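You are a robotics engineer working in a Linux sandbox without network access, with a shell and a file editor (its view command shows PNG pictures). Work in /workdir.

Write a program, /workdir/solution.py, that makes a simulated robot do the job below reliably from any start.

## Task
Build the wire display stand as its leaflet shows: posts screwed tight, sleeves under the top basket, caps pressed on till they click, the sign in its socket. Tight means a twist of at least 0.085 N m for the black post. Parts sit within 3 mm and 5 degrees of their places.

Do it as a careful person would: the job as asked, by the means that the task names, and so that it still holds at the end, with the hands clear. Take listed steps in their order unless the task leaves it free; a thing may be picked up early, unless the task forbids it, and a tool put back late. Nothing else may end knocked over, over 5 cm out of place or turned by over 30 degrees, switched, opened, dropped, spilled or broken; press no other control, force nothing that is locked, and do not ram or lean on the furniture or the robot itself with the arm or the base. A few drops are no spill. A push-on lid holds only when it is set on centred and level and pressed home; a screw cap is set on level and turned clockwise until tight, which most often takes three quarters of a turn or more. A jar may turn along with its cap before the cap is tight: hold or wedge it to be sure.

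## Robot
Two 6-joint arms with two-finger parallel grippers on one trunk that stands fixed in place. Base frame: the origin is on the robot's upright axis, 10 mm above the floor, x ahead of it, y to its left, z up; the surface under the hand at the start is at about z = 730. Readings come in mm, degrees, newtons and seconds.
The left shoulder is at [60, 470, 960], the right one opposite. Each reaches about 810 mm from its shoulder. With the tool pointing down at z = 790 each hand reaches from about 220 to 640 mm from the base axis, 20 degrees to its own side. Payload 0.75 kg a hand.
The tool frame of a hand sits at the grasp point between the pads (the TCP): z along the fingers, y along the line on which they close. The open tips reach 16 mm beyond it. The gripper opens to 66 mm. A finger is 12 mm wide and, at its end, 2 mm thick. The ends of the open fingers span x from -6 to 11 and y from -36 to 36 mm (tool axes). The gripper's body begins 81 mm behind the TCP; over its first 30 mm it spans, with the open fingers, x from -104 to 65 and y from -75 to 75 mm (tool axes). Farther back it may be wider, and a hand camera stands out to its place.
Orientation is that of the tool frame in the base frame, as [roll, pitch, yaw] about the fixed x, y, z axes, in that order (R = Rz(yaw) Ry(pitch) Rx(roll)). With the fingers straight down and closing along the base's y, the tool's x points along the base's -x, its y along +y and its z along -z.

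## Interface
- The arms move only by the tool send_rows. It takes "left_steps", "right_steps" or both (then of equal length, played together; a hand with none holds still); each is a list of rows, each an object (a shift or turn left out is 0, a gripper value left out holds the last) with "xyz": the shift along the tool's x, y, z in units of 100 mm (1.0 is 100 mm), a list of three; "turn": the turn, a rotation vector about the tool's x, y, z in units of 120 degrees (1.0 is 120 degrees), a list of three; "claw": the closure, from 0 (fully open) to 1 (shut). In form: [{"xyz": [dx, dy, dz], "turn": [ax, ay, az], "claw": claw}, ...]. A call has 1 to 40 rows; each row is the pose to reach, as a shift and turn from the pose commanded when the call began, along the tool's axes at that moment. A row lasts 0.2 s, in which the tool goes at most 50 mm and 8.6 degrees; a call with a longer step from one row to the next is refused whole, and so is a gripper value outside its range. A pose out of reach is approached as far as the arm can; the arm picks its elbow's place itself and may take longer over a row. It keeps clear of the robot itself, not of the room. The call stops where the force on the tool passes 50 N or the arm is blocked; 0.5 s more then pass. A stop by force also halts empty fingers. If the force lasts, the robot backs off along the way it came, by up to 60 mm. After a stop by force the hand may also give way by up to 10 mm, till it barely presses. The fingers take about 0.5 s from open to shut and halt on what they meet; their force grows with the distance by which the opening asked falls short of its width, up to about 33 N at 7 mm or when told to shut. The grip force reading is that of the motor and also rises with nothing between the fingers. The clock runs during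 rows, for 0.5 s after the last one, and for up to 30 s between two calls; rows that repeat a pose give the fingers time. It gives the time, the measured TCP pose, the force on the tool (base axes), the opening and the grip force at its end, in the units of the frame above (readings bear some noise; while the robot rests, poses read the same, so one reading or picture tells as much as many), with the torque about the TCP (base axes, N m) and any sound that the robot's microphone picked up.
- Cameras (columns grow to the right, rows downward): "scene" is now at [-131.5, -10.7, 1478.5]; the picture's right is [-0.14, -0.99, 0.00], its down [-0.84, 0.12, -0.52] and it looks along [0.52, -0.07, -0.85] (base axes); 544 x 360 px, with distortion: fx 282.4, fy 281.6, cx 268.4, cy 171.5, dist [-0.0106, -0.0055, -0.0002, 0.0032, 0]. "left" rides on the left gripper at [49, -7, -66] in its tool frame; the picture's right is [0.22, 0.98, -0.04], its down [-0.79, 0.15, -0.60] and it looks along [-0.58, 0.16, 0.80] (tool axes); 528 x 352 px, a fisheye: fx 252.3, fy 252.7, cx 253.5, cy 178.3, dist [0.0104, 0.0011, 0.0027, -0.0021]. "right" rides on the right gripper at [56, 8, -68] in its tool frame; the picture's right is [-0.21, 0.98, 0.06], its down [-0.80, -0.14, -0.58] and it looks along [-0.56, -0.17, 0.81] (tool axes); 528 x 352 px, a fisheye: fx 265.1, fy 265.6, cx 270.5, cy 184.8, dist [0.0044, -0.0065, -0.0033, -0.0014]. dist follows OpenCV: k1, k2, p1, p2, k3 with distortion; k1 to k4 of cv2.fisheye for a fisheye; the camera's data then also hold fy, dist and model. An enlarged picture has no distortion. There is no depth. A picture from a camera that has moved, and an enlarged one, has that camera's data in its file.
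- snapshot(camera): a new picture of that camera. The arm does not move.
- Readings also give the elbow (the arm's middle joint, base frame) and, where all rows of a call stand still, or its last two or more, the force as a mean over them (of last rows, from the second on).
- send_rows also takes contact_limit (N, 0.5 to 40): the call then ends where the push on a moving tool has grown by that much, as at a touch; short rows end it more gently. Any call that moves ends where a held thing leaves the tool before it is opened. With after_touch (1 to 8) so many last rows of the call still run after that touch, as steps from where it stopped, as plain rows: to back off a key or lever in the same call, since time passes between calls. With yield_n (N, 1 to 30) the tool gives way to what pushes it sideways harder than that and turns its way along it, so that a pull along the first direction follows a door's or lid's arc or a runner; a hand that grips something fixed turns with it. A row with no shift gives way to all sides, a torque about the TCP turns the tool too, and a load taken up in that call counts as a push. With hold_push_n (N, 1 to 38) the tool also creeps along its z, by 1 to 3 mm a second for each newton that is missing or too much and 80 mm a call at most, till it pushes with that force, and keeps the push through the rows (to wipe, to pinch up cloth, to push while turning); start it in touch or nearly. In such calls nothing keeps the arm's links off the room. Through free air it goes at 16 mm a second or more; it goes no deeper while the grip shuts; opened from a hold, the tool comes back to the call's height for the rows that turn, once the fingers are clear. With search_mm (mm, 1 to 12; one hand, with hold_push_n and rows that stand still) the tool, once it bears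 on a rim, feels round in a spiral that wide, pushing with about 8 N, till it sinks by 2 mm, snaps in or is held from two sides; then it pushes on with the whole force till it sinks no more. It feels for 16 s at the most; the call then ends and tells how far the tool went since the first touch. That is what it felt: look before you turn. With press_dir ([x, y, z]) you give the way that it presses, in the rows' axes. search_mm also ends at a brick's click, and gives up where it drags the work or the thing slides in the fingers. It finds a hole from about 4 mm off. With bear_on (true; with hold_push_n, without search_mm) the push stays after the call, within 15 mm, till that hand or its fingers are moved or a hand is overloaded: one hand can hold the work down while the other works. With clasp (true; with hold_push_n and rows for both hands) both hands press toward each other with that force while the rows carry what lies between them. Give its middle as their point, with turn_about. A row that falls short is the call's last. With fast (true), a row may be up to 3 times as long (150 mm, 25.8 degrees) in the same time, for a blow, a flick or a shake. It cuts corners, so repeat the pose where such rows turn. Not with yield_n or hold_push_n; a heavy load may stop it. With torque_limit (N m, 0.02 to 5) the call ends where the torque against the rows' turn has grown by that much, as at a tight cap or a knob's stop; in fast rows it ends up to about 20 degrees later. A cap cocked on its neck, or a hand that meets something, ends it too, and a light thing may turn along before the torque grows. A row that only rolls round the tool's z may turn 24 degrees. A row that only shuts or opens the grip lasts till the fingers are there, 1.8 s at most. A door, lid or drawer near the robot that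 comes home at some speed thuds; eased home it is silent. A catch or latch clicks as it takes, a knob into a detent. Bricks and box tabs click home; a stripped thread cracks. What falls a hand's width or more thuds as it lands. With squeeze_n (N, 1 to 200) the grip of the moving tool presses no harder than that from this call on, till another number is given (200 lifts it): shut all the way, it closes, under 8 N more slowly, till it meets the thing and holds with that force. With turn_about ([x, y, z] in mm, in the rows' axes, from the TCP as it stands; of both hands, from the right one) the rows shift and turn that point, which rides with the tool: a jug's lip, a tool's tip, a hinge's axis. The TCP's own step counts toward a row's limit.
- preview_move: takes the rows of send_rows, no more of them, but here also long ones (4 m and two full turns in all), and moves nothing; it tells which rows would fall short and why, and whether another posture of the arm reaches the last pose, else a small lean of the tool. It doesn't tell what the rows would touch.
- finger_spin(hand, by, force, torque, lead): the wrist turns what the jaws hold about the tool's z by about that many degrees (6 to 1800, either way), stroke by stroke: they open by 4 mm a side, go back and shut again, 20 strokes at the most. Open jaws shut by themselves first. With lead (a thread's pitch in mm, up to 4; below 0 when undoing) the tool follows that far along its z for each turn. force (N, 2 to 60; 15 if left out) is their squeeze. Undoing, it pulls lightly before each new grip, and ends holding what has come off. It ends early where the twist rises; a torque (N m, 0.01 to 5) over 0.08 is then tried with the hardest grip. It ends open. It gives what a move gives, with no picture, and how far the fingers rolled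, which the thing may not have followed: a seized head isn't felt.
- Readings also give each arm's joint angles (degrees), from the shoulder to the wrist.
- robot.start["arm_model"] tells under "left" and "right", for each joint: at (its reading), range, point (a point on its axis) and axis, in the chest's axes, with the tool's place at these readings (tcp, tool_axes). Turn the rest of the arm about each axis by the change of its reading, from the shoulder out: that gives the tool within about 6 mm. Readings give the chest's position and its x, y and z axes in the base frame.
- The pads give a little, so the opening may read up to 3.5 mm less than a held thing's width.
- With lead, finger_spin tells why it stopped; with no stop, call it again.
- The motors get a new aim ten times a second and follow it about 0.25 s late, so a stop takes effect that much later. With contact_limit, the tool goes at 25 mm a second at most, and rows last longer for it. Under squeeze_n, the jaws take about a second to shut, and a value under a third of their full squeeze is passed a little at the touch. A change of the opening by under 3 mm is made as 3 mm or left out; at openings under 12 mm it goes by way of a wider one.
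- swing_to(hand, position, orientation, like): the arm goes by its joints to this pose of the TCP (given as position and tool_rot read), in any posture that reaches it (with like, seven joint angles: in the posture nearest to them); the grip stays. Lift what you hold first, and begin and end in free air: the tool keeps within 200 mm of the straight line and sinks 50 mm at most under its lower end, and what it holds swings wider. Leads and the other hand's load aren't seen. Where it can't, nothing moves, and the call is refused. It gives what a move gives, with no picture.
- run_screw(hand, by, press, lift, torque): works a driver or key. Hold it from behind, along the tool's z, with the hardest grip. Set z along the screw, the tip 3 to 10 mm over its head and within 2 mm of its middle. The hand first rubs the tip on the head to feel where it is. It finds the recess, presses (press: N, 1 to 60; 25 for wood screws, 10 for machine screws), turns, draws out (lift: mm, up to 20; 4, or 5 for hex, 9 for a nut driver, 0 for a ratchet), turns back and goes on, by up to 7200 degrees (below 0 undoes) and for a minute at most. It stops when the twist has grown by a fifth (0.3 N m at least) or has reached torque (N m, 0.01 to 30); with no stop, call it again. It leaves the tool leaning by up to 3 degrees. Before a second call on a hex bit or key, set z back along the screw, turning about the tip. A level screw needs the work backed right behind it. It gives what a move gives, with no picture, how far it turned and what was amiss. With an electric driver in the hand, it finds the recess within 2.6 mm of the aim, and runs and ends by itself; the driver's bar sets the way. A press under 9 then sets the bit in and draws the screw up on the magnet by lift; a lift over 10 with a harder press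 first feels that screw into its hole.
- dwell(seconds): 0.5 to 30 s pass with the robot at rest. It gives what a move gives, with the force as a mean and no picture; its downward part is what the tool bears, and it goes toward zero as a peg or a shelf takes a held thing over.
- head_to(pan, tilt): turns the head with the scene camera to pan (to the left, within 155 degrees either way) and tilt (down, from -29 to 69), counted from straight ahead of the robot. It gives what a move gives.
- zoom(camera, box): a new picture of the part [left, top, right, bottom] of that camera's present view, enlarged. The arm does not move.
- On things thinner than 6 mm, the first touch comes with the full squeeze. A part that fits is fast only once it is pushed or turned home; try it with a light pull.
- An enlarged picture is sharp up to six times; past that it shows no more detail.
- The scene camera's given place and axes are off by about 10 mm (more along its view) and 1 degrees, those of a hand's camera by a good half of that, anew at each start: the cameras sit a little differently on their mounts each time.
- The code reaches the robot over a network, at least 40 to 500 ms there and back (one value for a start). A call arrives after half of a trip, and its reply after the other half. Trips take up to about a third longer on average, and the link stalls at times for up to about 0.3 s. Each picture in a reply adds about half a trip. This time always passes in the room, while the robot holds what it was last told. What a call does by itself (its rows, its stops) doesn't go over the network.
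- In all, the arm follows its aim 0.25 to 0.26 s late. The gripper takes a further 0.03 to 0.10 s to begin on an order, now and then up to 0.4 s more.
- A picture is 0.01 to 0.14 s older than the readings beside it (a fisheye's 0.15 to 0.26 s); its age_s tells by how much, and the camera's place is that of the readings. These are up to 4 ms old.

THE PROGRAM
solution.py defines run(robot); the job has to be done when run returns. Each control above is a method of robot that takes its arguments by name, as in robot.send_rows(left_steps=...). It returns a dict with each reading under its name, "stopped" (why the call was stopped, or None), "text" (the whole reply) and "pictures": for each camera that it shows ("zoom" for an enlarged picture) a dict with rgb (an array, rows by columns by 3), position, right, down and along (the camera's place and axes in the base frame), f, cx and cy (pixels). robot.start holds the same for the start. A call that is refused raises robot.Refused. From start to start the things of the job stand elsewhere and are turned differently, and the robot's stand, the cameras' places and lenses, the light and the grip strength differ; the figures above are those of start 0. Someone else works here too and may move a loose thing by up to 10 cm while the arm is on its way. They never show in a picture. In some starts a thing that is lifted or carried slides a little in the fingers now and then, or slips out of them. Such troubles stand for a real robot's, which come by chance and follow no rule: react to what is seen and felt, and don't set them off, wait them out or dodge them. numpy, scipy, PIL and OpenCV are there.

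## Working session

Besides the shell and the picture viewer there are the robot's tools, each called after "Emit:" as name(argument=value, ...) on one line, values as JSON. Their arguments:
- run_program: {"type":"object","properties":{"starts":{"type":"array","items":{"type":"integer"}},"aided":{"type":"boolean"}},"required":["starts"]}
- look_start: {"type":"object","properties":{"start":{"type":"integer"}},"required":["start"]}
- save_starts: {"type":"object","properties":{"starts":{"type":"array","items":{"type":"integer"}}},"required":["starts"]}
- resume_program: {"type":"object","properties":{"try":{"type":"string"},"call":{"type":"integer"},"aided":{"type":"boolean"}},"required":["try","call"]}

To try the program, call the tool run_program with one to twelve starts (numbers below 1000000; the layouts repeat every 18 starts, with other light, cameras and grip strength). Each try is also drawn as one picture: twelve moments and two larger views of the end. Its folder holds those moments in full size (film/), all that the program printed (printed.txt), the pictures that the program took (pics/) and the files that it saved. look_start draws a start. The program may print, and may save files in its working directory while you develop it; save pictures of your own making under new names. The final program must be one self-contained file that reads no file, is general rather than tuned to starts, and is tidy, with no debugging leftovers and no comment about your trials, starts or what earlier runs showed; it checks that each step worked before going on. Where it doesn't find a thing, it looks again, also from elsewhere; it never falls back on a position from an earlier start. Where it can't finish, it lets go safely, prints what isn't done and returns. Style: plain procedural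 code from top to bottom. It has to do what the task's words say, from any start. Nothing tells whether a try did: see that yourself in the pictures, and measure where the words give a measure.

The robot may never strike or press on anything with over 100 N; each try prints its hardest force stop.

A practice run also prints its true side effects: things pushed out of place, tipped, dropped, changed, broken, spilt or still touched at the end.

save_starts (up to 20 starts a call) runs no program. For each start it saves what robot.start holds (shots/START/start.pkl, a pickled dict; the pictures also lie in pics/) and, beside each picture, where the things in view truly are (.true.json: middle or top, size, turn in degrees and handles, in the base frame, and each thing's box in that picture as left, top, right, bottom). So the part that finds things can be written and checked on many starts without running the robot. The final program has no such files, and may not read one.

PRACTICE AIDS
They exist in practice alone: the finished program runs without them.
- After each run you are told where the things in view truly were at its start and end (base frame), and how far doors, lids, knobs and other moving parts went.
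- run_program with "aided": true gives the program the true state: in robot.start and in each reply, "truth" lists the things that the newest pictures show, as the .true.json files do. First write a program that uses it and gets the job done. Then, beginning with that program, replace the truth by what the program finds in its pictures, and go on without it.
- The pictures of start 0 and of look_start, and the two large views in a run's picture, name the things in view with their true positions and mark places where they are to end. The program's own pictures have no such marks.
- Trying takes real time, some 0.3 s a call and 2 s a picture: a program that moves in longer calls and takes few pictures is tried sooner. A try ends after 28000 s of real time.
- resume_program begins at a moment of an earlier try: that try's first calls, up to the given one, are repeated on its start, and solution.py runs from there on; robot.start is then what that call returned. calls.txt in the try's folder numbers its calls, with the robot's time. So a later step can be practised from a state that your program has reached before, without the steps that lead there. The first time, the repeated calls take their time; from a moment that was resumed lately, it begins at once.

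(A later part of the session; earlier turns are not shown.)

```bash
cd /workdir && cat src/skills.py
```

```text
# ---------------------------------------------------------------- measuring things close to the hands

def set_pose(job, thing, frame):
    """Note a thing's new pose; the parts that are on the base go along with it."""
    if thing is job["base"]:
        for part in job["things"]:
            if part["state"] in ("parked", "placed", "seated", "fitted") and part is not thing:
                part["pose"] = frame @ inverse(thing["pose"]) @ part["pose"]
        if thing["state"] == "fitted":
            job["work"] = frame
    thing["pose"] = frame


def unsettle(thing, degrees, millimetres, about=None):
    """Allow for a thing having turned and shifted a little, in its own axes or in the given ones."""
    thing["doubt"] = thing["doubt"] + doubt_of(degrees, millimetres, np.eye(4) if about is None else inverse(about) @ thing["pose"])


def is_good(fit):
    return fit["share"] > 0.42 and fit["count"] > 20


def fits_of(job, pics, thing):
    """Fit a thing to each picture. If one of them shows it badly, see whether it has slipped or been pushed."""
    tries = []
    if thing["state"] == "held":
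        about, give = thing["pose"] @ inverse(thing["held"]), 4.0 if thing["kind"] == "basket" else 1.2
        levels = (0.7, 0.6), ((give, 5, give), (3, 0.7, 3)), ((give, 14, give), (8, 0.7, 8))
    else:
        about, levels = pics[0]["tool"], ((0.08, 0.5), (0.8, 2.5))
    for degrees, millimetres in levels:
        unsettle(thing, degrees, millimetres, about)
        if tries and thing["kind"] in WANTED and thing["state"] != "held":
            unsettle(thing, 8.0 if thing["kind"] in ("sleeve", "cap") else 2.0, 1.0)
        fits = [measure(job, pic, thing, thing["doubt"] + (j > 0) * doubt_of(0.25, 1.2, inverse(pic["pose"]) @ thing["pose"]))
                for j, pic in enumerate(pics)]
        tries.append((sum(fit["share"] for fit in fits) - 0.12 * len(tries), fits, thing["doubt"]))
        if all(fit["share"] > 0.95 - 0.2 * len(tries) or not fit["count"] for fit in fits) and any(map(is_good, fits)):
            break
    _, fits, thing["doubt"] = max(tries, key=lambda one: one[0])
    return fits


def observe(job, pics, things):
    """Fit things to pictures; all cameras but the first may be a little off. Tells which things were seen."""
    cameras = [np.linalg.inv(doubt_of(0.25, 1.2)) * (1 if j else 1e4) for j in range(len(pics))]
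    fits = [fits_of(job, pics, thing) for thing in things]
    normal = block_diag(*[np.linalg.inv(thing["doubt"]) for thing in things], *cameras)
    pull, seen = np.zeros(len(normal)), np.zeros(len(things), bool)
    for j, pic in enumerate(pics):
        for i, thing in enumerate(things):
            frame, fit = inverse(pic["pose"]) @ thing["pose"], fits[i][j]
            change = inverse(thing["pose"]) @ fit["pose"]
            note(job, "  fit", pic["n"], thing["kind"], fit["share"], int(fit["count"]), vector_of(change[:3, :3]), change[:3, 3])  #dev
            if is_good(fit):
                slopes = np.zeros((6, len(normal)))
                slopes[:, 6 * i:][:, :6], slopes[:, 6 * (len(things) + j):][:, :6] = np.eye(6), -motion_in(frame)
                depth = np.append(ORIGIN, inverse(frame)[:3, 3]) * (0.015 if thing["kind"] in ("sleeve", "cap") else 0.004)
                told = np.linalg.inv(4 * np.linalg.inv(fit["told"] + 1e-4 * np.eye(6)) + doubt_of(0.03, 0.1) + np.outer(depth, depth))
                normal += slopes.T @ told @ slopes
                error = np.append(vector_of(change[:3, :3]), change[:3, 3])
                pull += slopes.T @ told @ error
                seen[i] |= fit["sure"]
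    doubt = np.linalg.inv(normal)
    frames = [thing["pose"] @ pose(rot_of(step[:3]), step[3:]) for thing, step in zip(things, (doubt @ pull).reshape(-1, 6))]
    for thing, frame in zip(things, frames):
        set_pose(job, thing, frame)
    for i, thing in enumerate(things):
        thing.update(pose=frames[i] if seen[i] else thing["pose"], doubt=doubt[6 * i:, 6 * i:][:6, :6])
        for hand in HANDS:
            if job[hand]["load"] is thing:
                thing["held"] = inverse(true_tool(job, hand)) @ thing["pose"]
    return seen


def carried(job, hand):
    """What a hand holds, with its pose brought up to date."""
    thing = job[hand]["load"]
    if thing:
        thing["pose"] = true_tool(job, hand) @ thing["held"]
    return thing


def look(job, hands, things, points):
    """Measure things in new pictures, enlarged round the given points."""
    pics = [take_picture(job, hand, points) for hand in hands]
    for hand in HANDS:
        carried(job, hand)
    return observe(job, pics, things)


def close_distances(points):
    return np.array([130, 170, 220, 300]) + length(np.ptp(points, axis=0)) / 3


def inspect(job, hand, things):
    """Turn a hand's camera on some things and measure them. Tells whether all were seen."""
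    points = np.vstack([outer_points(job, thing) for thing in things])
    set_grip(job, hand, FULL_OPENING)
    face(job, hand, points.mean(0), close_distances(points), things=things)
    return look(job, [hand], things, points).all()


def around(frame, *half):
    return apply(frame, grid(*[(-size, size) for size in half]))


# ---------------------------------------------------------------- taking things and setting them down

THICKNESS = {"post": 15.9, "sleeve": 21.2, "cap": 21.6, "sign": 4.0, "base": 15.6, "basket": 3.6}


def is_gripping(job, hand, kind):
    return job[hand]["width"] > max(THICKNESS[kind] * job["scale"] - 4, 1.0)


def check_grip(job, hand):
    kind = job[hand]["load"]["kind"]
    if not is_gripping(job, hand, kind):
        raise Trouble("the %s has slipped from the %s hand" % (kind, hand))


def slide_to(job, hand, tool, step=5.0):
    if not glide(job, hand, tool, step):
        raise Trouble("the %s hand was stopped" % hand)


def pose_above(job, hand, tool, least):
    """The tool's pose lifted as far as is easy, and at least by the given height if the arm can."""
    tools = shift(np.outer(least + np.array([30, 20, 10, 0, -5, -10]), UP)) @ tool
    q = joints_for(hand, tools)
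    if np.isnan(q).all():
        raise Trouble("the %s hand cannot reach far enough" % hand)
    easy = (q[:, 2] > 30) & (clearance(job, hand, q, hand_balls(job, hand), obstacles(job)) > 6)
    return tools[np.argmax((easy | (np.arange(6) > 2)) & ~np.isnan(q[:, 0]))]


def come_above(job, hand, tool, least):
    travel(job, hand, joints_for(hand, pose_above(job, hand, tool, least)))


def rise(job, hand, least):
    """Lift a hand straight up from its work, leaning it a little if it must."""
    tool = true_tool(job, hand)
    try:
        goal = pose_above(job, hand, tool, least)
    except Trouble:
        goal = shift(least * UP) @ tool
    slide_to(job, hand, goal, 6.0)


def close_in(job, hand, thing, tool, lift):
    """Bring open fingers down round a thing, looking on the way. Returns the tool's pose, fitted to the thing."""
    pads = pads_of(thing["kind"])
    spot, planned = apply(inverse(thing["pose"]) @ tool, pads), thing["pose"]
    any_turn_fits = thing["kind"] in ROUND and abs(planned[2, 2]) > 0.7
    come_above(job, hand, tool, lift)
    for height in (0.9 * LIFT[thing["kind"]], 0.0):
        if not look(job, [hand], [thing], outer_points(job, thing))[0] and not height and thing["kind"] != "sign":
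            raise Trouble("the %s is not where it was" % thing["kind"])
        turn = rot_z(0.0 if any_turn_fits else pose_gap(thing["pose"], planned)[5])
        goal = pose(turn @ tool[:3, :3], apply(thing["pose"], spot)) @ shift(-pads)
        tips = apply(goal, grid((-3, 8), np.array([-0.5, 0.5]) * OPENING[thing["kind"]], (16,)))
        goal[2, 3] += max(np.max(job["table"] + BOARD_TOP * (off_board(job, tips) < -3) - tips[:, 2]) + 0.5, 0) * (not any_turn_fits)
        if height:
            slide_to(job, hand, shift(height * UP) @ goal)
    settle(job, hand, shift(0.85 * LIFT[thing["kind"]] * UP) @ goal, pads, 2.0, 5.0)
    slide_to(job, hand, goal, 4.0)
    gap = settle(job, hand, goal, pads, 1.2)
    note(job, "close in", thing["kind"], gap)  #dev
    if length(gap * [1, 1, 0.7 if thing["kind"] in ("base", "post") else 1]) > 3.5:
        raise Trouble("the %s hand does not get round the %s" % (hand, thing["kind"]))
    return goal


def grip(job, hand, thing, goal):
    """Shut the fingers on a thing, and note how it should now lie between them."""
    pads = pads_of(thing["kind"])
    off = (apply(inverse(true_tool(job, hand)) @ goal, pads) - pads) * [1, 0, 1]
    if set_grip(job, hand, 0.0) > THICKNESS[thing["kind"]] * job["scale"] + 3 or not is_gripping(job, hand, thing["kind"]):
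        raise Trouble("the %s hand does not get hold of the %s (%.1f mm)" % (hand, thing["kind"], job[hand]["width"]))
    held = shift(off - pads) @ inverse(goal) @ thing["pose"]
    axis, kept = (held[:3, 1], [0, 1, 0]) if thing["kind"] == "sign" else (held[:3, 2], [1, thing["kind"] not in ROUND, 1])
    squared = rot_of(np.degrees(np.cross(axis, unit(axis * kept))))
    thing.update(state="held", held=pose(squared, pads) @ held)
    thing["doubt"] = doubt_of((1.0, 2.0, 1.0), (1.2, 0.7, 1.2), shift(-pads) @ thing["held"])
    job[hand]["load"] = thing
    note(job, "grip", hand, thing["kind"], job[hand]["width"], off)  #dev


def take_hold(job, hand, thing, tool):
    job["at hand"], thing["home"] = thing, thing["pose"]
    park(job, OTHER[hand])
    set_grip(job, hand, OPENING[thing["kind"]])
    unsettle(thing, (2.5, 2.5, 1.5) if thing["kind"] in WANTED else (0.5, 0.5, 1.0), (3, 3, 1.5))
    grip(job, hand, thing, close_in(job, hand, thing, tool, lift_of(job, thing["kind"], thing["pose"])))


def take(job, hand, thing, tool):
    lift = lift_of(job, thing["kind"], thing["pose"])
    take_hold(job, hand, thing, tool)
    rise(job, hand, lift)
    check_grip(job, hand)


def let_go(job, hand, state):
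    thing = job[hand]["load"]
    set_pose(job, thing, true_tool(job, hand) @ thing["held"])
    thing["state"] = state
    job[hand]["load"] = None
    set_grip(job, hand, OPENING[thing["kind"]])


def pass_on(job, giver, onward):
    """Hand the load to the other hand."""
    taker, thing = OTHER[giver], job[giver]["load"]
    kind = thing["kind"]
    cost, giving, taking = plan_passing(job, kind, giver, thing["held"][None], onward, obstacles(job))[0]
    if cost == np.inf:
        raise Trouble("the %s cannot be handed over" % kind)
    park(job, taker)
    set_grip(job, taker, OPENING[kind])
    travel(job, giver, joints_for(giver, giving))
    settle(job, giver, giving, within=2.0, height=2.0)
    check_grip(job, giver)
    thing["pose"] = giving @ thing["held"]
    unsettle(thing, 2.5, 2.0, giving)
    goal = close_in(job, taker, thing, taking, LIFT[kind])
    grip(job, taker, thing, goal)
    job[giver]["load"] = None
    set_grip(job, giver, OPENING[kind])
    slide_to(job, giver, shift(LIFT[kind] * UP) @ true_tool(job, giver))
    check_grip(job, taker)


def leaving_costs(job, hand, frames, lift, prisms):
    """The twins of these poses, and the cost of leaving the load at each as the hand holds it."""
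    thing = job[hand]["load"]
    twins = (frames[..., None, :, :] @ twins_of(thing["kind"])).reshape(-1, 4, 4)
    return twins, stance_costs(job, hand, thing["kind"], twins, thing["held"], lift - 8, prisms, -3.0)


def stance_for(job, hand, frames, lift, prisms):
    """The twin of these poses in which the hand can best leave its load."""
    twins, costs = leaving_costs(job, hand, frames, lift, prisms)
    if costs.min(initial=np.inf) == np.inf:
        raise Trouble("the %s hand cannot set the %s down as it holds it" % (hand, job[hand]["load"]["kind"]))
    return twins[np.argmin(costs + variety(job, len(costs)))]


def put(job, hand, spots):
    """Set the load down, the basket on the base and any other on the table, and see where it stands."""
    thing, base = job[hand]["load"], job["base"]
    kind = thing["kind"]
    park(job, OTHER[hand])
    look(job, [hand], [thing], outer_points(job, carried(job, hand)))
    place = inverse(base["pose"]) @ stance_for(job, hand, spots, LIFT[kind], obstacles(job))
    come_above(job, hand, base["pose"] @ place @ inverse(thing["held"]), LIFT[kind])
    check_grip(job, hand)
    things = [thing] + [base] * (kind == "basket")
    unsettle(base, (0.2, 0.2, 0.7), (2, 2, 1))
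    if not look(job, [hand], things, outer_points(job, carried(job, hand)))[1:].all() and not job["attempt"]:
        raise Trouble("the base is not where it was")
    spot = base["pose"] @ place
    tool = spot @ inverse(thing["held"])
    slide_to(job, hand, shift(16 * UP) @ tool)
    settle(job, hand, shift(15 * UP) @ tool, within=2.0, height=4.0, tries=4)
    glide(job, hand, shift(-1.5 * UP) @ tool, 2.5, learn=False)
    let_go(job, hand, "parked" if kind == "basket" else "loose")
    thing.update(pose=spot, doubt=doubt_of((1.0, 1.0, 2.0), (3, 3, 1.5)))
    rise(job, hand, LIFT[kind])
    if not look(job, [hand], [thing], outer_points(job, thing))[0] and kind != "sign":
        raise Trouble("the %s does not stand where it was put" % kind)


def empty_hands(job):
    """Put down what a hand still holds."""
    for hand in HANDS:
        thing = job[hand]["load"]
        if thing and thing["kind"] in ROUND:
            prisms = obstacles(job) + later_obstacles(job, thing["kind"])
            spots, room = table_spots(job, thing["kind"], grid(np.arange(320, 600, 28), np.arange(-400, 460, 28), (0,)), prisms)
            put(job, hand, spots[room > min(25, room.max() - 10)])
        elif thing:
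            put(job, hand, job["base"]["pose"] @ job["parking"] if thing is job["basket"] else thing["home"])


def drag_by(job, thing, way):
    """Slide the board or the holder a little along the table, by a part that stands in it. Returns how far that part went."""
    kind = thing["kind"]
    tools = thing["pose"] @ twins_of(kind)[:, None] @ inverse(holds_of(job, kind)[0])
    costs = np.array([hold_costs(job, hand, kind, thing["pose"], obstacles(job, [thing]))
                      + hold_costs(job, hand, kind, shift(way) @ thing["pose"], obstacles(job, things_of(job, kind)))
                      - 12 * (tools[..., :3, 1] @ unit(way)) ** 2 for hand in HANDS])
    if costs.min() == np.inf:
        raise Trouble("no hand can push the %s aside" % kind)
    side, twin, hold = np.unravel_index(costs.argmin(), costs.shape)
    hand = HANDS[side]
    take_hold(job, hand, thing, tools[twin, hold])
    job[hand]["load"], thing["state"] = None, "loose"
    start = true_tool(job, hand)
    glide(job, hand, shift(way + UP) @ start, 3.0, learn=False)
    settle(job, hand, shift(way + UP) @ start, within=2.5, height=3.0, tries=2)
    went = pose_gap(true_tool(job, hand), start)[:3] * [1, 1, 0]
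    thing["pose"] = shift(went) @ thing["pose"]
    set_grip(job, hand, OPENING[kind])
    rise(job, hand, LIFT[kind])
    return went


# ---------------------------------------------------------------- putting parts on the stand

PROBE = {"post": 6.0, "sleeve": 6.0, "cap": 5.0, "basket": 8.0, "sign": 5.0}
SEARCH_STEP = {"post": 0.7, "sleeve": 0.55, "cap": 0.5, "basket": 1.0, "sign": 0.3}
LEVER = {"basket": 1.5, "sign": 0.15}
SHOULDER_DOWN = np.eye(6)[1]
PROOF_TWIST = 0.095     # N m that a post has to stand; 0.085 are asked


def watch(job, hand, target, distances):
    """Bring a hand's camera to see the other hand's work from the side. Tells whether it found a place."""
    set_grip(job, hand, FULL_OPENING)
    q, cameras = viewpoints(job, hand, target, distances, (-60, -30, 0, 30, 60), 18.0, job["things"])
    if not len(q):
        return False
    worker = OTHER[hand]
    sight = np.linspace(target + 22 * unit(cameras - target), cameras, 24, axis=1)
    balls = placed_balls(true_tool(job, worker), hand_balls(job, worker, job[worker]["width"]))
    blocked = np.minimum((length(sight[:, :, None] - balls[:, :3]) - balls[:, 3]).min((1, 2)),
                         ball_gaps(np.insert(sight[:, 2:], 3, 0.0, axis=-1), obstacles(job)).min(-1))
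    ways = unit(cameras - target)
    own_way = unit(apply(true_tool(job, worker) @ job[worker]["mount"], ORIGIN) - target)
    cost = (length(cameras - target) / 80 + np.maximum(14 - blocked, 0) / 4 + 2 * (ways @ own_way) ** 2
            + 6 * (ways[:, 2] - 0.6) ** 2 + posture_cost(q) / 4 + askance_cost(cameras, [carried(job, worker)]))
    travel(job, hand, q[np.argmin(cost + variety(job, len(q)))])
    return True


def insert(job, hand, corner=0):
    """Lower the load onto its seat: at each rim line it up by sight, feel whether it sinks, and try close by till it does."""
    thing = job[hand]["load"]
    kind = thing["kind"]
    base, job["heard"] = job["basket" if kind == "sign" else "base"], ""
    rims = np.array([ENTRY[kind]] + [SLEEVE_TOP - FLANGE] * (kind == "basket")) * job["scale"]
    park(job, OTHER[hand])
    look(job, [hand], [thing], outer_points(job, carried(job, hand)))
    prisms = obstacles(job) if kind == "post" else later_obstacles(job, kind, (), corner if kind in ROUND else None)
    check_grip(job, hand)
    place = inverse(base["pose"]) @ stance_for(job, hand, seat(job, kind, corner), rims[0] + LOOK_GAP, prisms)

    def tool_at(height, aside=(0, 0)):
        return base["pose"] @ shift([*aside, height]) @ place @ inverse(thing["held"])

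    def offset():
        return apply(inverse(base["pose"]) @ true_tool(job, hand) @ thing["held"], ORIGIN) - place[:3, 3]

    def see(first=0):
        size = {"basket": (120, 70, 25), "sign": (45, 10, 40), "post": (25, 25, 60)}.get(kind, (18, 18, 45))
        if not look(job, eyes[first:], [thing, base], around(base["pose"] @ place @ shift(rims[0] * UP), *size)).all():
            raise Trouble("the %s or the stand is not to be seen where it should be" % kind)

    def sinks(rim, aside):
        check_grip(job, hand)
        see()
        mouth = thing["held"][:3, 3]
        glide(job, hand, tool_at(rim + 3.5, aside), 3.0, mouth)
        if kind not in ROUND:
            see()
        settle(job, hand, tool_at(rim + 3, aside), mouth, 0.7 * SEARCH_STEP[kind], 1.2, 8, LEVER.get(kind, 0.0))
        before = offset() - rim * UP  #dev
        nudge(job, hand, pose_gap(tool_at(rim - PROBE[kind], aside), true_tool(job, hand), mouth), mouth, LEVER.get(kind, 0.0), False, 4)
        note(job, "probe", kind, attempt, before, offset() - rim * UP, job[hand]["force"])  #dev
        if offset()[2] < rim - 0.5 * PROBE[kind]:
            see()
            note(job, "seen", offset() - rim * UP, pose_gap(thing["pose"], base["pose"] @ place)[3:])  #dev
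        return offset()[2] < rim - 0.5 * PROBE[kind] and length(offset()[:2]) < 5

    come_above(job, hand, tool_at(rims[0]), LOOK_GAP)
    distances = (260, 300, 340) if kind == "basket" else (130, 160, 200, 250, 300)
    eyes = [hand] + [OTHER[hand]] * watch(job, OTHER[hand], apply(base["pose"] @ place, rims[0] * UP), distances)
    unsettle(base, (0.2, 0.2, 0.7), (2, 2, 1))
    see()
    glide(job, hand, tool_at(rims[0] + LOOK_GAP - 3), 3.0)
    for rim in rims:
        for attempt in range(16):
            aside = SEARCH_STEP[kind] * np.sqrt(max(attempt - 1, 0) * (1 + job["attempt"] % 2)) * rot_z(137.5 * attempt)[:2, 0]
            if sinks(rim, aside):
                break
            glide(job, hand, shift((rim + 10 - offset()[2]) * UP) @ true_tool(job, hand), 4.0, learn=False)
        else:
            raise Trouble("the %s does not go onto its seat" % kind)
    if kind not in ("post", "cap"):
        glide(job, hand, tool_at(-1, aside), 2.5, thing["held"][:3, 3], learn=False)
        note(job, "down", offset(), job[hand]["force"])  #dev
    if kind == "sign" and len(eyes) > 1:
        unsettle(thing, 0.0, (0, 4, 0))
        see(1)
        note(job, "witness", offset())  #dev
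        if abs(offset()[1]) > 4:
            rise(job, hand, LIFT[kind])
            raise Trouble("the sign has gone down beside its socket")
    let_go(job, hand, "placed")
    thing["corner"] = corner
    rise(job, hand, max(LIFT[kind] - 14, rims[0]) + 10)
    thing["doubt"] = doubt_of(1.5, (1.0, 1.0, 2.0))
    unsettle(base, (0.1, 0.1, 0.5), (1.5, 1.5, 0.5))
    see()
    note(job, "placed", kind, seat_error(job, thing))  #dev


def seat_error(job, thing):
    """How far a part stands beside and above its seat, and how far it leans."""
    frame = inverse(seat(job, thing["kind"], thing["corner"])) @ thing["pose"]
    return np.array([length(frame[:2, 3]), frame[2, 3], tilt_of(frame)])


def sits_right(job, thing, proud=0.0):
    """Whether a part is seen on its seat, or no more above it than one that is not yet home."""
    beside, above, lean = seat_error(job, thing)
    return beside < 3.0 and -4.0 < above < proud + 3.0 and lean < 4.0


def nearer_hand(job, thing):
    """The empty hand whose shoulder is nearer to a thing; the other one is drawn back."""
    hand = min(HANDS, key=lambda hand: (bool(job[hand]["load"]), length(thing["pose"][:3, 3] - SHOULDER[hand])))
    park(job, OTHER[hand])
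    return hand


def is_on_seat(job, thing, proud=0.0):
    """Whether a part sits right; where the last look says no, a closer one decides."""
    if sits_right(job, thing, proud):
        return True
    unsettle(thing, 1.0, 2.0)
    unsettle(job["base"], (0.2, 0.2, 0.7), (2, 2, 1))
    seen = inspect(job, nearer_hand(job, thing), [thing, job["base"]])
    note(job, "second look", thing["kind"], seen, seat_error(job, thing))  #dev
    return seen and sits_right(job, thing, proud)


def roll(job, hand, degrees, step, **options):
    """Turn the hand about its fingers, clockwise as it looks. Tells whether it went all the way."""
    turns = np.linspace(0, SIDE[hand] * degrees, 1 + int(np.ceil(abs(degrees) / step + 1e-9)))[1:]
    return play(job, hand, job[hand]["aim"] + np.outer(turns, np.eye(6)[5]), **options)


def screw_in(job, post):
    """Turn a post down its stud, stroke by stroke, till it takes well over the twist that is asked."""
    hand, base = nearer_hand(job, post), job["base"]
    pads = UP * PAD_DEPTH["post"]

    def grasp():
        return upright_over(hand, seat(job, "post", post["corner"]) @ shift(UP * (GRASP_HEIGHT["post"] * job["scale"] + 2))) @ shift(-pads)

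    set_grip(job, hand, 30.0)
    come_above(job, hand, grasp(), 30.0)
    down = False
    for stroke in range(12):
        unsettle(base, (0.1, 0.1, 1.0), (1.5, 1.5, 0.7), post["pose"])
        if not look(job, [hand], [base], outer_points(job, base))[0] and not stroke:
            raise Trouble("the stand is not where it was")
        if not stroke:
            settle(job, hand, shift(27 * UP) @ grasp(), pads, 2.5, 5.0)
            slide_to(job, hand, grasp(), 4.0)
        roll(job, hand, (-25 if down else -138) - SIDE[hand] * job[hand]["q"][5], 22.0)
        gap = settle(job, hand, pose(true_tool(job, hand)[:3, :3], grasp()[:3, 3]), within=1.0, height=2.0)
        if length(gap) > 6 or not 0.7 < set_grip(job, hand, 0.0) / THICKNESS["post"] / job["scale"] < 1.15:
            raise Trouble("the post is not between the fingers")
        play(job, hand, [command_for(job, hand, true_joints(job, hand), 0.8 * SHOULDER_DOWN)])
        free = roll(job, hand, 50, 2.5, torque_limit=PROOF_TWIST) if down else roll(job, hand, 270, 6.9, torque_limit=0.08)
        twists = [job[hand]["torque"][2]]
        while not free and len(twists) < 6 and min(twists[-2:]) < 0.17:
            roll(job, hand, 2.5, 1.0)
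            twists.append(job[hand]["torque"][2])
        note(job, "stroke", stroke, gap, free, job[hand]["q"][5], np.array(twists), pose_gap(grasp(), true_tool(job, hand))[:3])  #dev
        set_grip(job, hand, 28.0)
        if not free and (down or min(twists[-2:]) > 0.17):
            break
        down = not free
    else:
        raise Trouble("the post does not get tight")
    rise(job, hand, 30.0)
    unsettle(base, (0.1, 0.1, 2.5), (1.5, 1.5, 0.5), post["pose"])
    post.update(pose=seat(job, "post", post["corner"]) @ shift(UP), doubt=doubt_of(0.5, (1.5, 1.5, 2.0)))
    roll(job, hand, -SIDE[hand] * job[hand]["q"][5] + 0.1, 22.0)
    look(job, [hand], [post, base], around(post["pose"] @ shift(45 * UP), 30, 30, 100))
    note(job, "screwed", seat_error(job, post))  #dev


def press_home(job, cap):
    """Press a cap with the shut fingertips, harder and harder, till it clicks."""
    hand, base = nearer_hand(job, cap), job["base"]
    tips = np.array([2.5, 0.0, 16.0])

    def tool_at(gap):
        upright = pose(base["pose"][:3, :3], apply(cap["pose"], UP * (CAP_TOP * job["scale"] + gap)))
        return upright_over(hand, upright) @ shift(-tips)

    set_grip(job, hand, OPENING["cap"])
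    come_above(job, hand, tool_at(0), 14.0)
    unsettle(base, (0.1, 0.1, 0.5), (1.5, 1.5, 1.0))
    unsettle(cap, 0.5, 1.2)
    if not look(job, [hand], [cap, base], around(cap["pose"], 35, 35, 35))[0]:
        raise Trouble("the cap is not on its post")
    set_grip(job, hand, 0.0)
    slide_to(job, hand, tool_at(4), 3.0)
    settle(job, hand, tool_at(3), tips, 1.0)
    glide(job, hand, tool_at(-1), 1.5, tips, learn=False)
    touch, q = job[hand]["aim"], true_joints(job, hand)
    for force in (10, 16, 22, 28, 34, 40, 46, 52):
        job[hand]["push"] = force
        done = play(job, hand, np.linspace(job[hand]["aim"], command_for(job, hand, q, SHOULDER_DOWN), 4)[1:])
        clicked = "snap" in job["heard"] or "click" in job["heard"]
        note(job, "press", force, pose_gap(true_tool(job, hand), tool_at(0), tips)[:3], job[hand]["force"], clicked)  #dev
        if clicked or not done:
            break
    job[hand]["push"] = 0.0
    play(job, hand, np.linspace(job[hand]["aim"], touch, 6)[1:])
    rise(job, hand, 25.0)
    set_grip(job, hand, OPENING["cap"])
    cap.update(pose=seat(job, "cap", cap["corner"]) @ shift(UP), doubt=doubt_of(1.0, (1.5, 1.5, 3.0)))
    if not look(job, [hand], [cap, base], around(cap["pose"], 35, 35, 35))[0]:
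        raise Trouble("the cap is not on its post")
    note(job, "pressed", seat_error(job, cap))  #dev
    if not clicked and job["attempt"] < 3:
        raise Trouble("the cap does not click")
    if not clicked:
        job["unsure"].append("a cap was pressed as hard as the arm can, but no click was heard")
```

```bash
cd /workdir && cat src/motion.py src/space.py src/world.py src/shapes.py
```

```text
# ---------------------------------------------------------------- reading and moving the arms

WEIGHT = {"base": 0.0, "basket": 0.38, "post": 0.03, "sleeve": 0.0, "cap": 0.0, "sign": 0.0}
SHOULDER_STRENGTH = 11.3        # N m of gravity against which a shoulder still rises


def gravity_torques(hand, q, kg=0.0, centre=ORIGIN):
    """What each joint bears of the arm's weight and of a load, whose centre is given in the tool's frame."""
    tool, points, axes = chain(hand, q)
    shoulder, elbow, wrist = (points[..., k, :] for k in (1, 2, 3))
    masses = ((0.8, 0.35 * shoulder + 0.65 * elbow, 2), (0.75, (elbow + wrist) / 2, 3),
              (0.8, apply(tool, [-15.0, 0.0, -115.0]), 6), (kg, (tool @ shift(centre))[..., :3, 3], 6))
    return sum(-9.81e-3 * kg * np.cross(axes, place[..., None, :] - points)[..., 2] * (np.arange(6) < joints)
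               for kg, place, joints in masses)


def burden(job, hand, q):
    load = job[hand]["load"]
    if load:
        return gravity_torques(hand, q, WEIGHT[load["kind"]], load["held"][:3, 3])
    return gravity_torques(hand, q, -job[hand].get("push", 0.0) / 9.81)


def note_readings(job, reply):
    """Keep both arms' readings; the pose reading sharpens the coarser joint readings."""
    for hand in HANDS:
        arm = job[hand]
        read = pose(Rotation.from_euler("xyz", reply[hand + "_tool_rot"], degrees=True).as_matrix(),
                    reply[hand + "_position"])
        q = np.delete(np.array(reply[hand + "_joint angles"], float), 2)
        tool, slopes = jacobian(hand, q)
        weight = np.array([1, 1, 1, 2, 2, 2.0])
        q += np.linalg.lstsq(np.vstack([slopes * weight[:, None], 2 * np.eye(6)]),
                             np.append(pose_gap(read, tool) * weight, np.zeros(6)), rcond=None)[0]
        arm["way"] = np.clip(arm["way"] + (q - arm.get("q", q)) / 0.25, -1, 1)
        arm.update(q=q, read=read, width=reply[hand + "_width"], gravity=burden(job, hand, q),
                   force=np.array(reply[hand + "_wrist_force"]), torque=np.array(reply[hand + "_ft_torque"]))
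    job.update(still=False, heard=job.get("heard", "") + str(reply.get("heard") or ""))
    return reply


def rest(job):
    """Let the arms come to rest, so that readings and pictures agree."""
    if not job["still"]:
        note_readings(job, job["robot"].dwell(seconds=0.5))
        job["still"] = True


def joint_errors(errors, gravity, way):
    """By how much the joints truly differ from their readings: offset, give under load, and play."""
    return errors[:6] + errors[6:12] * gravity + errors[12:18] * way


def true_joints(job, hand):
    arm = job[hand]
    return arm["q"] + joint_errors(arm["errors"], arm["gravity"], arm["way"])


def true_tool(job, hand):
    return forward(hand, true_joints(job, hand))


def command_for(job, hand, q, way):
    """The command that leaves the soft joints truly at q when they arrive going this way (0: staying)."""
    arm, gravity = job[hand], burden(job, hand, q)
    sag = np.array([0, 0.155, 0.125, 0.75, 0.42, 0]) * gravity + arm["sag"]
    friction = np.array([0.11, 0.34 + 0.068 * abs(gravity[1]), 0.3 + 0.055 * abs(gravity[2]), 0.12, 0.22, 0.22]) + arm["friction"]
    friction[2] -= np.interp(q[2], (25, 35, 55), (0.45, 0.2, 0.0))      # a stretched elbow is shaken loose by the aim's jitter
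    return q - joint_errors(arm["errors"], gravity, np.where(way, way, arm["way"])) - sag + way * friction


def swing_to_command(job, hand, command):
    goal = forward(hand, command)
    reply = note_readings(job, job["robot"].swing_to(
        hand=hand, position=goal[:3, 3].tolist(), like=np.insert(command, 2, 0.0).tolist(),
        orientation=Rotation.from_matrix(goal[:3, :3]).as_euler("xyz", degrees=True).tolist()))
    job[hand]["aim"] = command_for(job, hand, true_joints(job, hand), np.zeros(6)) if reply["stopped"] else command
    return reply


def play(job, hand, commands, opening=None, **options):
    """Send joint commands as rows. Tells whether all of them were played."""
    arm = job[hand]
    filled, last = [], arm["aim"]
    for q in commands:
        gap = pose_gap(forward(hand, q), forward(hand, last))
        turn_limit = 23.0 if np.array_equal(q[:5], arm["aim"][:5]) and np.array_equal(q[:5], last[:5]) else 7.5
        count = int(max(1, np.ceil(length(gap[:3]) / 42), np.ceil(length(gap[3:]) / turn_limit),
                        np.ceil(np.abs(q - last).max() / 23)))
        filled += list(np.linspace(last, q, count + 1)[1:])
        last = q
    for first in range(0, len(filled), 40):
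        batch = np.array(filled[first:first + 40])
        rows = [{"xyz": (step[:3, 3] / 100).tolist(), "turn": (vector_of(step[:3, :3]) / 120).tolist()}
                for step in inverse(forward(hand, arm["aim"])) @ forward(hand, batch)]
        if opening is not None:
            rows[0]["claw"] = float(np.clip(1 - opening / FULL_OPENING, 0, 1))
        reply = note_readings(job, job["robot"].send_rows(**{hand + "_steps": rows}, **options))
        arm["aim"] = batch[-1]
        if reply["stopped"]:
            note(job, "stop", reply["stopped"])  #dev
            arm["aim"] = command_for(job, hand, true_joints(job, hand), np.zeros(6))
            return False
    return True


def follow(job, hand, path, learn=True, **options):
    """Lead the true joints along a path, allowing for sag and friction, and learn from where they end."""
    arm = job[hand]
    last, commands = true_joints(job, hand), []
    for q in path:
        way = np.sign(q - last) * (np.abs(q - last) > 0.02)
        commands.append(command_for(job, hand, q, way))
        last = q
    done = play(job, hand, commands, **options)
    if done and learn and abs(arm["force"][2]) < 12:
        miss = np.clip(true_joints(job, hand) - last, -0.8, 0.8) * [1, 1, 1, abs(last[4]) > 25, 1, 0]
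        arm["sag"] = np.clip(arm["sag"] + 0.35 * miss, -1.5, 1.5)
        arm["friction"] = np.clip(arm["friction"] - 0.15 * miss * way, -0.1, 0.3)
    return done


def straight_joints(hand, q, goal, step, point=ORIGIN):
    """Joint angles along the straight way from q to the goal pose."""
    first = forward(hand, q)
    gap = pose_gap(goal, first)
    path = [q]
    for share in np.linspace(0, 1, int(max(length(gap[:3]) / step, length(gap[3:]) / 4.0)) + 2)[1:]:
        between = pose(rot_of(gap[3:] * share) @ first[:3, :3], first[:3, 3] + gap[:3] * share)
        path.append(solve_near(hand, between, path[-1], point))
    return path[1:]


def glide(job, hand, goal, step=10.0, point=ORIGIN, **options):
    """Move the true tool along a straight line, step mm a row."""
    return follow(job, hand, straight_joints(hand, true_joints(job, hand), goal, step, point), **options)


def nudge(job, hand, wanted, point=ORIGIN, lever=0.0, learn=True, rows=1):
    """Shift and turn the tool a little, by as few joints as will do it, since each joint that moves adds its error.

    The shift is that of the given point of the tool; a degree of turn counts as lever millimetres.
    """
    q = true_joints(job, hand)
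    weight = np.append([1.0, 1.0, 0.3], lever * np.array([0.3, 0.3, 1.0]))
    slopes = jacobian(hand, q, point)[1] * weight[:, None]
    choices = []
    for used in grid(*[(0, 1)] * 6):
        step = np.linalg.lstsq(np.vstack([slopes * used, 0.4 * np.eye(6)]), np.append(wanted * weight, np.zeros(6)), rcond=None)[0]
        cost = length(slopes @ step - wanted * weight) ** 2 + used @ [0.12, 0.1, 0.2, 0.6, 0.2, 0.1] + 0.4 * step @ step
        choices.append((cost, step))
    return follow(job, hand, np.linspace(q, q + min(choices, key=lambda choice: choice[0])[1], rows + 1)[1:], learn)


def settle(job, hand, goal, point=ORIGIN, within=0.8, height=1.5, tries=8, lever=0.0):
    """Creep till a point of the tool stands where the goal pose puts it. Returns what is still missing."""
    for attempt in range(tries + 1):
        gap = pose_gap(goal, true_tool(job, hand), point)
        miss = max(np.hypot(length(gap[:2]), lever * gap[5]) / within, (abs(gap[2]) + lever * length(gap[3:5]) / 2) / height)
        aligned = length(gap[3:]) < 1.2 or attempt > 1
        if attempt == tries or job[hand]["force"][2] > 15 or (miss < max(1, attempt / 2.5) and aligned):
            return gap[:3]
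        if aligned and length(gap[:3]) < 6:
            nudge(job, hand, gap, point, lever)
        else:
            glide(job, hand, goal, 6.0, point)


def swing(job, hand, q, halvings=3):
    """Go by the joints to the true angles q."""
    start = true_joints(job, hand)
    job[hand]["sag"] *= 0.5
    try:
        reply = swing_to_command(job, hand, command_for(job, hand, q, np.sign(np.round(q - start))))
    except job["robot"].Refused as refusal:
        if not halvings:
            raise Trouble("the %s arm cannot swing: %s" % (hand, refusal))
        swing(job, hand, (start + q) / 2, halvings - 1)
        swing(job, hand, q, halvings - 1)
        return
    if reply["stopped"]:
        raise Trouble("the %s arm was stopped on its way: %s" % (hand, reply["stopped"]))


def travel(job, hand, goal):
    """Bring an arm to true joint angles by a clear way; slowly with the basket, or while the shoulder rises under strain."""
    load = job[hand]["load"]
    for q in route(job, hand, goal):
        start = true_joints(job, hand)
        path = np.linspace(start, q, 3 + int(np.abs((q - start) / [2, 2, 2, 5, 4, 6]).max()))[1:]
        slow = (burden(job, hand, path)[:, 1] > 8.5) & (q[1] < start[1] - 5) | bool(load and load["kind"] == "basket")
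        if slow.any() and not follow(job, hand, path[:np.flatnonzero(slow)[-1] + 1]):
            raise Trouble("the %s arm was stopped on its way" % hand)
        swing(job, hand, q)
    rest(job)


def set_grip(job, hand, opening):
    """Open or shut the fingers, with the joints held midway in their friction so that the hand stays where it is."""
    job[hand]["asked"] = opening
    play(job, hand, [command_for(job, hand, true_joints(job, hand), np.zeros(6))], opening, squeeze_n=200)
    return job[hand]["width"]


# ---------------------------------------------------------------- keeping clear of things

# Balls (x, y, z, radius) that cover one finger, from its pad outward, and the rest of the hand.
FINGER_BALLS = np.array([[0, 1, 13, 3], [5, 1, 13, 3], [-1, 2.5, 6, 4], [6, 2.5, 6, 4], [-3, 4, -2, 5], [8, 4, -2, 5],
                         [-5, 6, -12, 6.5], [9, 6, -12, 6.5], [-8, 10, -25, 9], [10, 10, -25, 9],
                         [-11, 16, -42, 13], [12, 16, -42, 13], [-13, 20, -62, 18], [13, 20, -62, 18]])
HAND_BALLS = np.vstack([grid((-6, 6), (-61, -44, -27, 27, 44, 61), (-89,), (16,)), grid((-15, 15), (-12, 12), (-96,), (22,)),
                        [[-88, -8, -115, 32], [-88, 8, -115, 32], [-50, 0, -135, 25], [42, 0, -110, 16],
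                         [0, 0, -125, 40], [0, 0, -160, 38], [0, 0, -200, 38]]])


def prism(centre, yaw, half, rounding, bottom, top):
    """An upright obstacle whose ground plan is a rectangle, widened all round by the rounding."""
    return [centre[0], centre[1], np.cos(np.radians(yaw)), np.sin(np.radians(yaw)), *half, rounding, bottom, top]


def ball_gaps(balls, prisms):
    """Distance of each ball from the nearest prism."""
    x, y, z, radius = np.moveaxis(balls, -1, 0).astype(np.float32)
    gap = np.full(x.shape, 1000.0, np.float32)
    for cx, cy, c, s, half_x, half_y, rounding, bottom, top in np.float32(prisms):
        along = np.maximum(np.abs(c * (x - cx) + s * (y - cy)) - half_x, 0)
        across = np.maximum(np.abs(c * (y - cy) - s * (x - cx)) - half_y, 0)
        beside = np.maximum(np.sqrt(along ** 2 + across ** 2) - rounding, 0)
        beyond = np.maximum(np.maximum(bottom - z, z - top), 0)
        gap = np.minimum(gap, np.sqrt(beside ** 2 + beyond ** 2))
    return gap - radius


def placed_balls(frame, balls):
    centres = apply(frame, balls[:, :3])
    return np.concatenate([centres, np.broadcast_to(balls[:, 3:], centres.shape[:-1] + (1,))], -1)


def hand_balls(job, hand, opening=None):
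    """Balls that cover a hand, in the tool's frame: as it is now with its load, or empty at a given opening."""
    arm = job[hand]
    finger = FINGER_BALLS + [0, (arm["width"] if opening is None else opening) / 2, 0, 0]
    camera = np.append(apply(arm["mount"], [0, 0, -9.0]), 15.0)
    balls = [finger, finger * [1, -1, 1, 1], HAND_BALLS, [camera, (camera + [42, 0, -110, 11]) / 2]]
    if opening is None and arm["load"]:
        balls.append(placed_balls(arm["load"]["held"], thing_balls(job, arm["load"]["kind"])))
    return np.vstack(balls)


def arm_balls(hand, q, balls):
    tool, points, _ = chain(hand, q)
    share = np.linspace(0.15, 1.0, 7)[:, None]
    fore = points[..., 3:4, :] * (1 - share) + points[..., 2:3, :] * share
    return np.concatenate([placed_balls(tool, balls), np.insert(fore, 3, 38.0, axis=-1)], -2)


def clearance(job, hand, q, balls, prisms):
    """Least distance of an arm at joint angles q from the prisms."""
    return ball_gaps(arm_balls(hand, q, balls), prisms).min(-1)


def gap_to_other_arm(job, hand, q, balls):
    mine = arm_balls(hand, q, balls).astype(np.float32)
    gap = np.full(mine.shape[:-1], 1000.0)
    for ball in arm_balls(OTHER[hand], true_joints(job, OTHER[hand]), hand_balls(job, OTHER[hand])):
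        gap = np.minimum(gap, length(mine[..., :3] - ball[:3]) - ball[3])
    return (gap - mine[..., 3]).min(-1) - 10.0


def free_room(job, hand, q, balls, prisms):
    return np.minimum(clearance(job, hand, q, balls, prisms), gap_to_other_arm(job, hand, q, balls))


def route(job, hand, goal):
    """Joint angles to pass, one after the other, on a clear way to the goal."""
    start, balls, prisms = true_joints(job, hand), hand_balls(job, hand), obstacles(job)
    travel = np.array([9.0, 9.0, 7.0, 3.0, 4.5, 2.5])
    ends = np.array([start, goal])
    at_ends = free_room(job, hand, ends, balls, prisms)
    chance = np.random.default_rng(0)

    def is_clear(first, last, margin):
        qs = np.linspace(first, last, 3 + int(length((last - first) * travel) / 12))
        heights = forward(hand, qs)[:, 2, 3]
        needed = np.min(at_ends - 1.0 + length((qs[:, None] - ends) * travel) / 12, axis=1)
        too_heavy = last[1] < first[1] - 1 and burden(job, hand, qs[-len(qs) // 2:])[:, 1].max() > SHOULDER_STRENGTH
        return (heights.min() > min(heights[0], heights[-1]) - 30 and not too_heavy
                and np.all(free_room(job, hand, qs, balls, prisms) >= np.minimum(needed, margin)))

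    for count, margin in ((0, 20.0), (150, 20.0), (500, 12.0), (1200, 6.0)):
        spread = np.array([12, 12, 15, 25, 25, 30]) * chance.uniform(0.2, 2.0, (count, 1))
        nodes = start + (goal - start) * np.clip(chance.uniform(-0.3, 1.3, (count, 1)), 0, 1)
        nodes += spread * (chance.normal(size=(count, 6)) - [0, 1, 0.3, 0, 0, 0])
        nodes = np.clip(nodes, JOINT_LOW, JOINT_HIGH)
        nodes = np.vstack([ends, nodes[(free_room(job, hand, nodes, balls, prisms) > margin + 8)
                                       & (np.abs(nodes[:, 4]) > 10)]])
        cost = length((nodes[:, None] - nodes) * travel) + 120.0
        passed = set()
        for _ in range(count + 1):
            before = dijkstra(cost, indices=1, return_predecessors=True)[1]
            if before[0] < 0:
                break
            path = [0]
            while path[-1] != 1:
                a, b = path[-1], before[path[-1]]
                if (a, b) not in passed and not is_clear(nodes[a], nodes[b], margin):
                    cost[a, b] = cost[b, a] = 0.0
                    break
                passed.add((a, b))
                path.append(b)
            else:
                return nodes[path[1:]]
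    raise Trouble("the %s arm finds no clear way" % hand)


def thing_balls(job, kind):
    """Balls that cover a thing, in its own frame."""
    if kind in ("base", "basket"):
        balls = grid(np.linspace(-110, 110, 9), np.linspace(-60, 60, 5), (12,), (14,))
        if kind == "base":
            balls = np.vstack([balls + [0, 0, SHELF_HEIGHT, 0], grid((-110, 110), (-60, 60), (11, 57), (11,))])
    elif kind == "sign":
        balls = np.vstack([grid(np.linspace(-42, 42, 6), (0,), (38, 53, 68), (8,)), grid((-5, 5), (0,), (6, 18), (6,))])
    else:
        balls = {"post": grid((0,), (0,), np.linspace(9, 141, 11), (9.5,)), "cap": np.array([[0, 0, 8, 12.0]]),
                 "sleeve": np.array([[0, 0, 9, 15.0], [0, 0, 17, 12.0]])}[kind]
    return balls * job["scale"]


def box_in(frame, centre, half, rounding, bottom, top):
    """A prism given in an upright frame."""
    return prism(apply(frame, [*centre[:2], 0]), yaw_of(frame), half, rounding, frame[2, 3] + bottom, frame[2, 3] + top)


# Front and left side from the table's corner, bottom and top: the side table's slab and frame, and what stands on it.
SIDE_TABLE = ((-50, -10, 130, 162), (-20, -40, -700, 162), (180, -40, 0, 210), (180, -80, 0, 700), (70, -260, 0, 300),
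              (40, 130, 490, 700))


def room_prisms(job):
    """The table, the robot's bench, the leaflet, and the higher table with its lamp beyond the table's right edge."""
    corner = shift(UP * job["table"]) @ job["corner"]
    return [prism((600, 0), 0, (2000, 2000), 0, 0, job["table"]),
            prism((-100, 0), 0, (310, 2000), 0, 0, 840),
            prism((1290, 0), 0, (500, 2000), 0, 0, job["table"] + 300),
            *(box_in(corner, (front + 500, left - 500), (500, 500), 0, bottom, top) for front, left, bottom, top in SIDE_TABLE)]


def thing_prisms(job, kind, frame):
    if tilt_of(frame) > 20:
        return [prism(ball, 0, (0, 0), ball[3], ball[2] - ball[3], ball[2] + ball[3])
                for ball in placed_balls(frame, thing_balls(job, kind))]
    boxes = {"base": [(0, 0, 112, 62, 0, SHELF_HEIGHT, SHELF_HEIGHT + 24)] + [(x, y, 0, 0, 13, 0, STUD_TOP) for x, y, _ in CORNERS],
             "basket": [(0, 0, 112, 62, 0, 0, 24), (0, 66, 14, 6, 0, 0, 26)] + [(x, y, 0, 0, 14, 0, 24) for x, y, _ in CORNERS],
             "sign": [(0, 0, 50, 2, 0, PLATE_FOOT, SIGN_TOP), (0, 0, TONGUE, 2, 0, 0, PLATE_FOOT)],
             "post": [(0, 0, 0, 0, 10, 0, POST_LENGTH)], "sleeve": [(0, 0, 0, 0, 13, 0, 26)], "cap": [(0, 0, 0, 0, 11, 0, 16)]}
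    return [box_in(frame, box[:2], box[2:4], *box[4:]) for box in np.array(boxes[kind]) * job["scale"]]


def fixture_prisms(fixture):
    return [box_in(fixture["pose"] @ frame, (0, 0), half, 0, -BOARD_TOP, top) for frame, half, top in fixture["boxes"]]


def obstacles(job, ignore=()):
    """All that stands in the arms' way. Till the table has been surveyed, the arms keep high above it."""
    prisms = room_prisms(job) + [prism((740, 0), 0, (500, 2000), 0, 0, job["table"] + 165)] * (not job["surveyed"])
    for thing in job["fixtures"] + job["things"]:
        if thing["state"] not in ("held", "lost") and not any(thing is other for other in ignore):
            prisms += fixture_prisms(thing) if "boxes" in thing else thing_prisms(job, thing["kind"], thing["pose"])
    return prisms


# ---------------------------------------------------------------- the kit's shapes, at full size

WANTED = {"sign": 1, "post": 4, "sleeve": 4, "cap": 4}
ROUND = ("post", "sleeve", "cap")
CORNERS = np.array([[110.0, 60.0, 0.0], [-110.0, 60.0, 0.0], [-110.0, -60.0, 0.0], [110.0, -60.0, 0.0]])
SHELF_HEIGHT = 17.7
WIRE_PITCH = 18.5
STUD_FOOT = 58.0
STUD_TOP = 67.0
POST_LENGTH = 150.0
RING_TOP = 98.0
FLANGE = 3.1
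SLEEVE_TOP = 26.0
CAP_TOP = 16.0
TONGUE = 10.0
PLATE_FOOT = 26.0
BAND_FOOT = 57.6
SIGN_TOP = 76.0
SOCKET = np.array([0.0, 67.6, 23.6])


def rod(start, end, radius, end_radius=None):
    return [*start, *end, radius, radius if end_radius is None else end_radius]


def lathe(profile, places=(ORIGIN,)):
    """Upright rods from (bottom, top, bottom radius, top radius) rows."""
    return [rod((x, y, z0), (x, y, z1), r0, r1) for x, y, _ in places for z0, z1, r0, r1 in profile]


def wire_shelf(z):
    rods = [rod((x, -60, z + 4.3), (x, 60, z + 4.3), 1.2) for x in WIRE_PITCH * np.arange(-4, 5)]
    heights = (z + 1.95, z + 21.7)
    xs, ys = np.linspace(-96.6, 96.6, 9), np.linspace(-46.6, 46.6, 5)
    for s in (1, -1):
        for h in heights:
            rods += [rod((-97, 60 * s, h), (97, 60 * s, h), 1.8), rod((110 * s, -47, h), (110 * s, 47, h), 1.8)]
        rods.append(rod((-110, 30 * s, z + 1.8), (110, 30 * s, z + 1.8), 1.8))
        rods += [rod((xs[k], 60 * s, heights[k % 2]), (xs[k + 1], 60 * s, heights[1 - k % 2]), 1.3) for k in range(8)]
        rods += [rod((110 * s, ys[k], heights[k % 2]), (110 * s, ys[k + 1], heights[1 - k % 2]), 1.3) for k in range(4)]
    return rods


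SHAPES = {
    "base": lathe([(0, 4.4, 11, 11), (4.4, 16.8, 7.6, 7.6), (16.8, 41.6, 13.4, 13.4), (41.6, STUD_FOOT, 7.8, 7.8)], CORNERS)
    + wire_shelf(SHELF_HEIGHT),
    "basket": lathe([(0, 24.1, 14, 14)], CORNERS) + wire_shelf(0.0),
    "post": lathe([(0, RING_TOP - 1.4, 7.94, 7.94), (RING_TOP - 1.4, RING_TOP, 10.18, 10.18),
                   (RING_TOP, POST_LENGTH - 0.9, 7.94, 7.94), (POST_LENGTH - 0.9, POST_LENGTH, 7.94, 6.94)]),
    "sleeve": lathe([(0, FLANGE, 13.9, 13.9), (FLANGE, SLEEVE_TOP, 11, 10.14)]),
    "cap": lathe([(0, 12.9, 10.8, 10.8), (12.9, CAP_TOP, 10.8, 8)]),
}


def circle(radius, z):
    return rot_z(np.arange(0, 361, 15.0)) @ [radius, 0, z]


def box_edges(low, high):
    """The twelve edges of a box, each with the ways that the faces on both sides of it look."""
    middle, half = np.add(low, high) / 2, np.subtract(high, low) / 2
    return [(middle + half * (one * first + other * second + np.outer((-1, 1), along)), one * first, other * second)
            for along, first, second in (np.roll(np.eye(3), k, axis=0) for k in range(3)) for one, other in grid((-1, 1), (-1, 1))]


PLATE = box_edges((-50, -1.9, PLATE_FOOT), (50, 1.9, SIGN_TOP))
BAND = [(grid((-49.6, 49.6), (2 * side,), (BAND_FOOT, SIGN_TOP - 0.4))[[0, 1, 3, 2, 0]], [0, side, 0], ORIGIN) for side in (1, -1)]

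# Lines of points that show where just one of the two faces beside them looks toward the camera.
LINES = {"post": [(circle(6.94, POST_LENGTH), UP, ORIGIN)],
         "sleeve": [(circle(8.42, SLEEVE_TOP), UP, ORIGIN), (circle(8.42, 0), -UP, ORIGIN)],
         "cap": [(circle(8, CAP_TOP), UP, ORIGIN), (circle(8.2, 0), -UP, ORIGIN)],
         "plate": PLATE + BAND, "ridge": [(grid((-50, 50), (-2.7, 2.7), (SIGN_TOP,)), UP, ORIGIN)],
         "sign": PLATE + BAND + box_edges((-TONGUE, -1.9, 0), (TONGUE, 1.9, PLATE_FOOT))}
# Points that are red, and the way that their face looks.
PAINT = {"cap": [(circle(5, 16), UP)],
         "sign": [(grid(np.linspace(-47, 47, 20), (2 * side,), (59.3, 73.7)), [0, side, 0]) for side in (1, -1)]}


def rods_of(job, kind):
    return np.array(SHAPES.get(kind, [])).reshape(-1, 8) * job["scale"]


def shape_of(job, kind):
    return rods_of(job, kind), [(line * job["scale"], np.array(faces)) for line, *faces in LINES.get(kind, [])]


def things_of(job, *kinds):
    return [thing for thing in job["things"] if thing["kind"] in kinds]


def in_state(things, *states):
    return [thing for thing in things if thing["state"] in states]


def points_along(rods, spacing):
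    """Points on the rods' axes, with the radius there and the length that each stands for."""
    points = []
    for one in rods:
        span = length(one[3:6] - one[:3])
        count = int(np.ceil(span / spacing))
        points += [[*(one[:3] + t * (one[3:6] - one[:3])), one[6], span / count] for t in (np.arange(count) + 0.5) / count]
    return np.array(points)


def outer_points(job, thing):
    """The corners of a box round a thing."""
    balls = thing_balls(job, thing["kind"])
    return apply(thing["pose"], grid(*zip((balls[:, :3] - balls[:, 3:]).min(0), (balls[:, :3] + balls[:, 3:]).max(0))))
```

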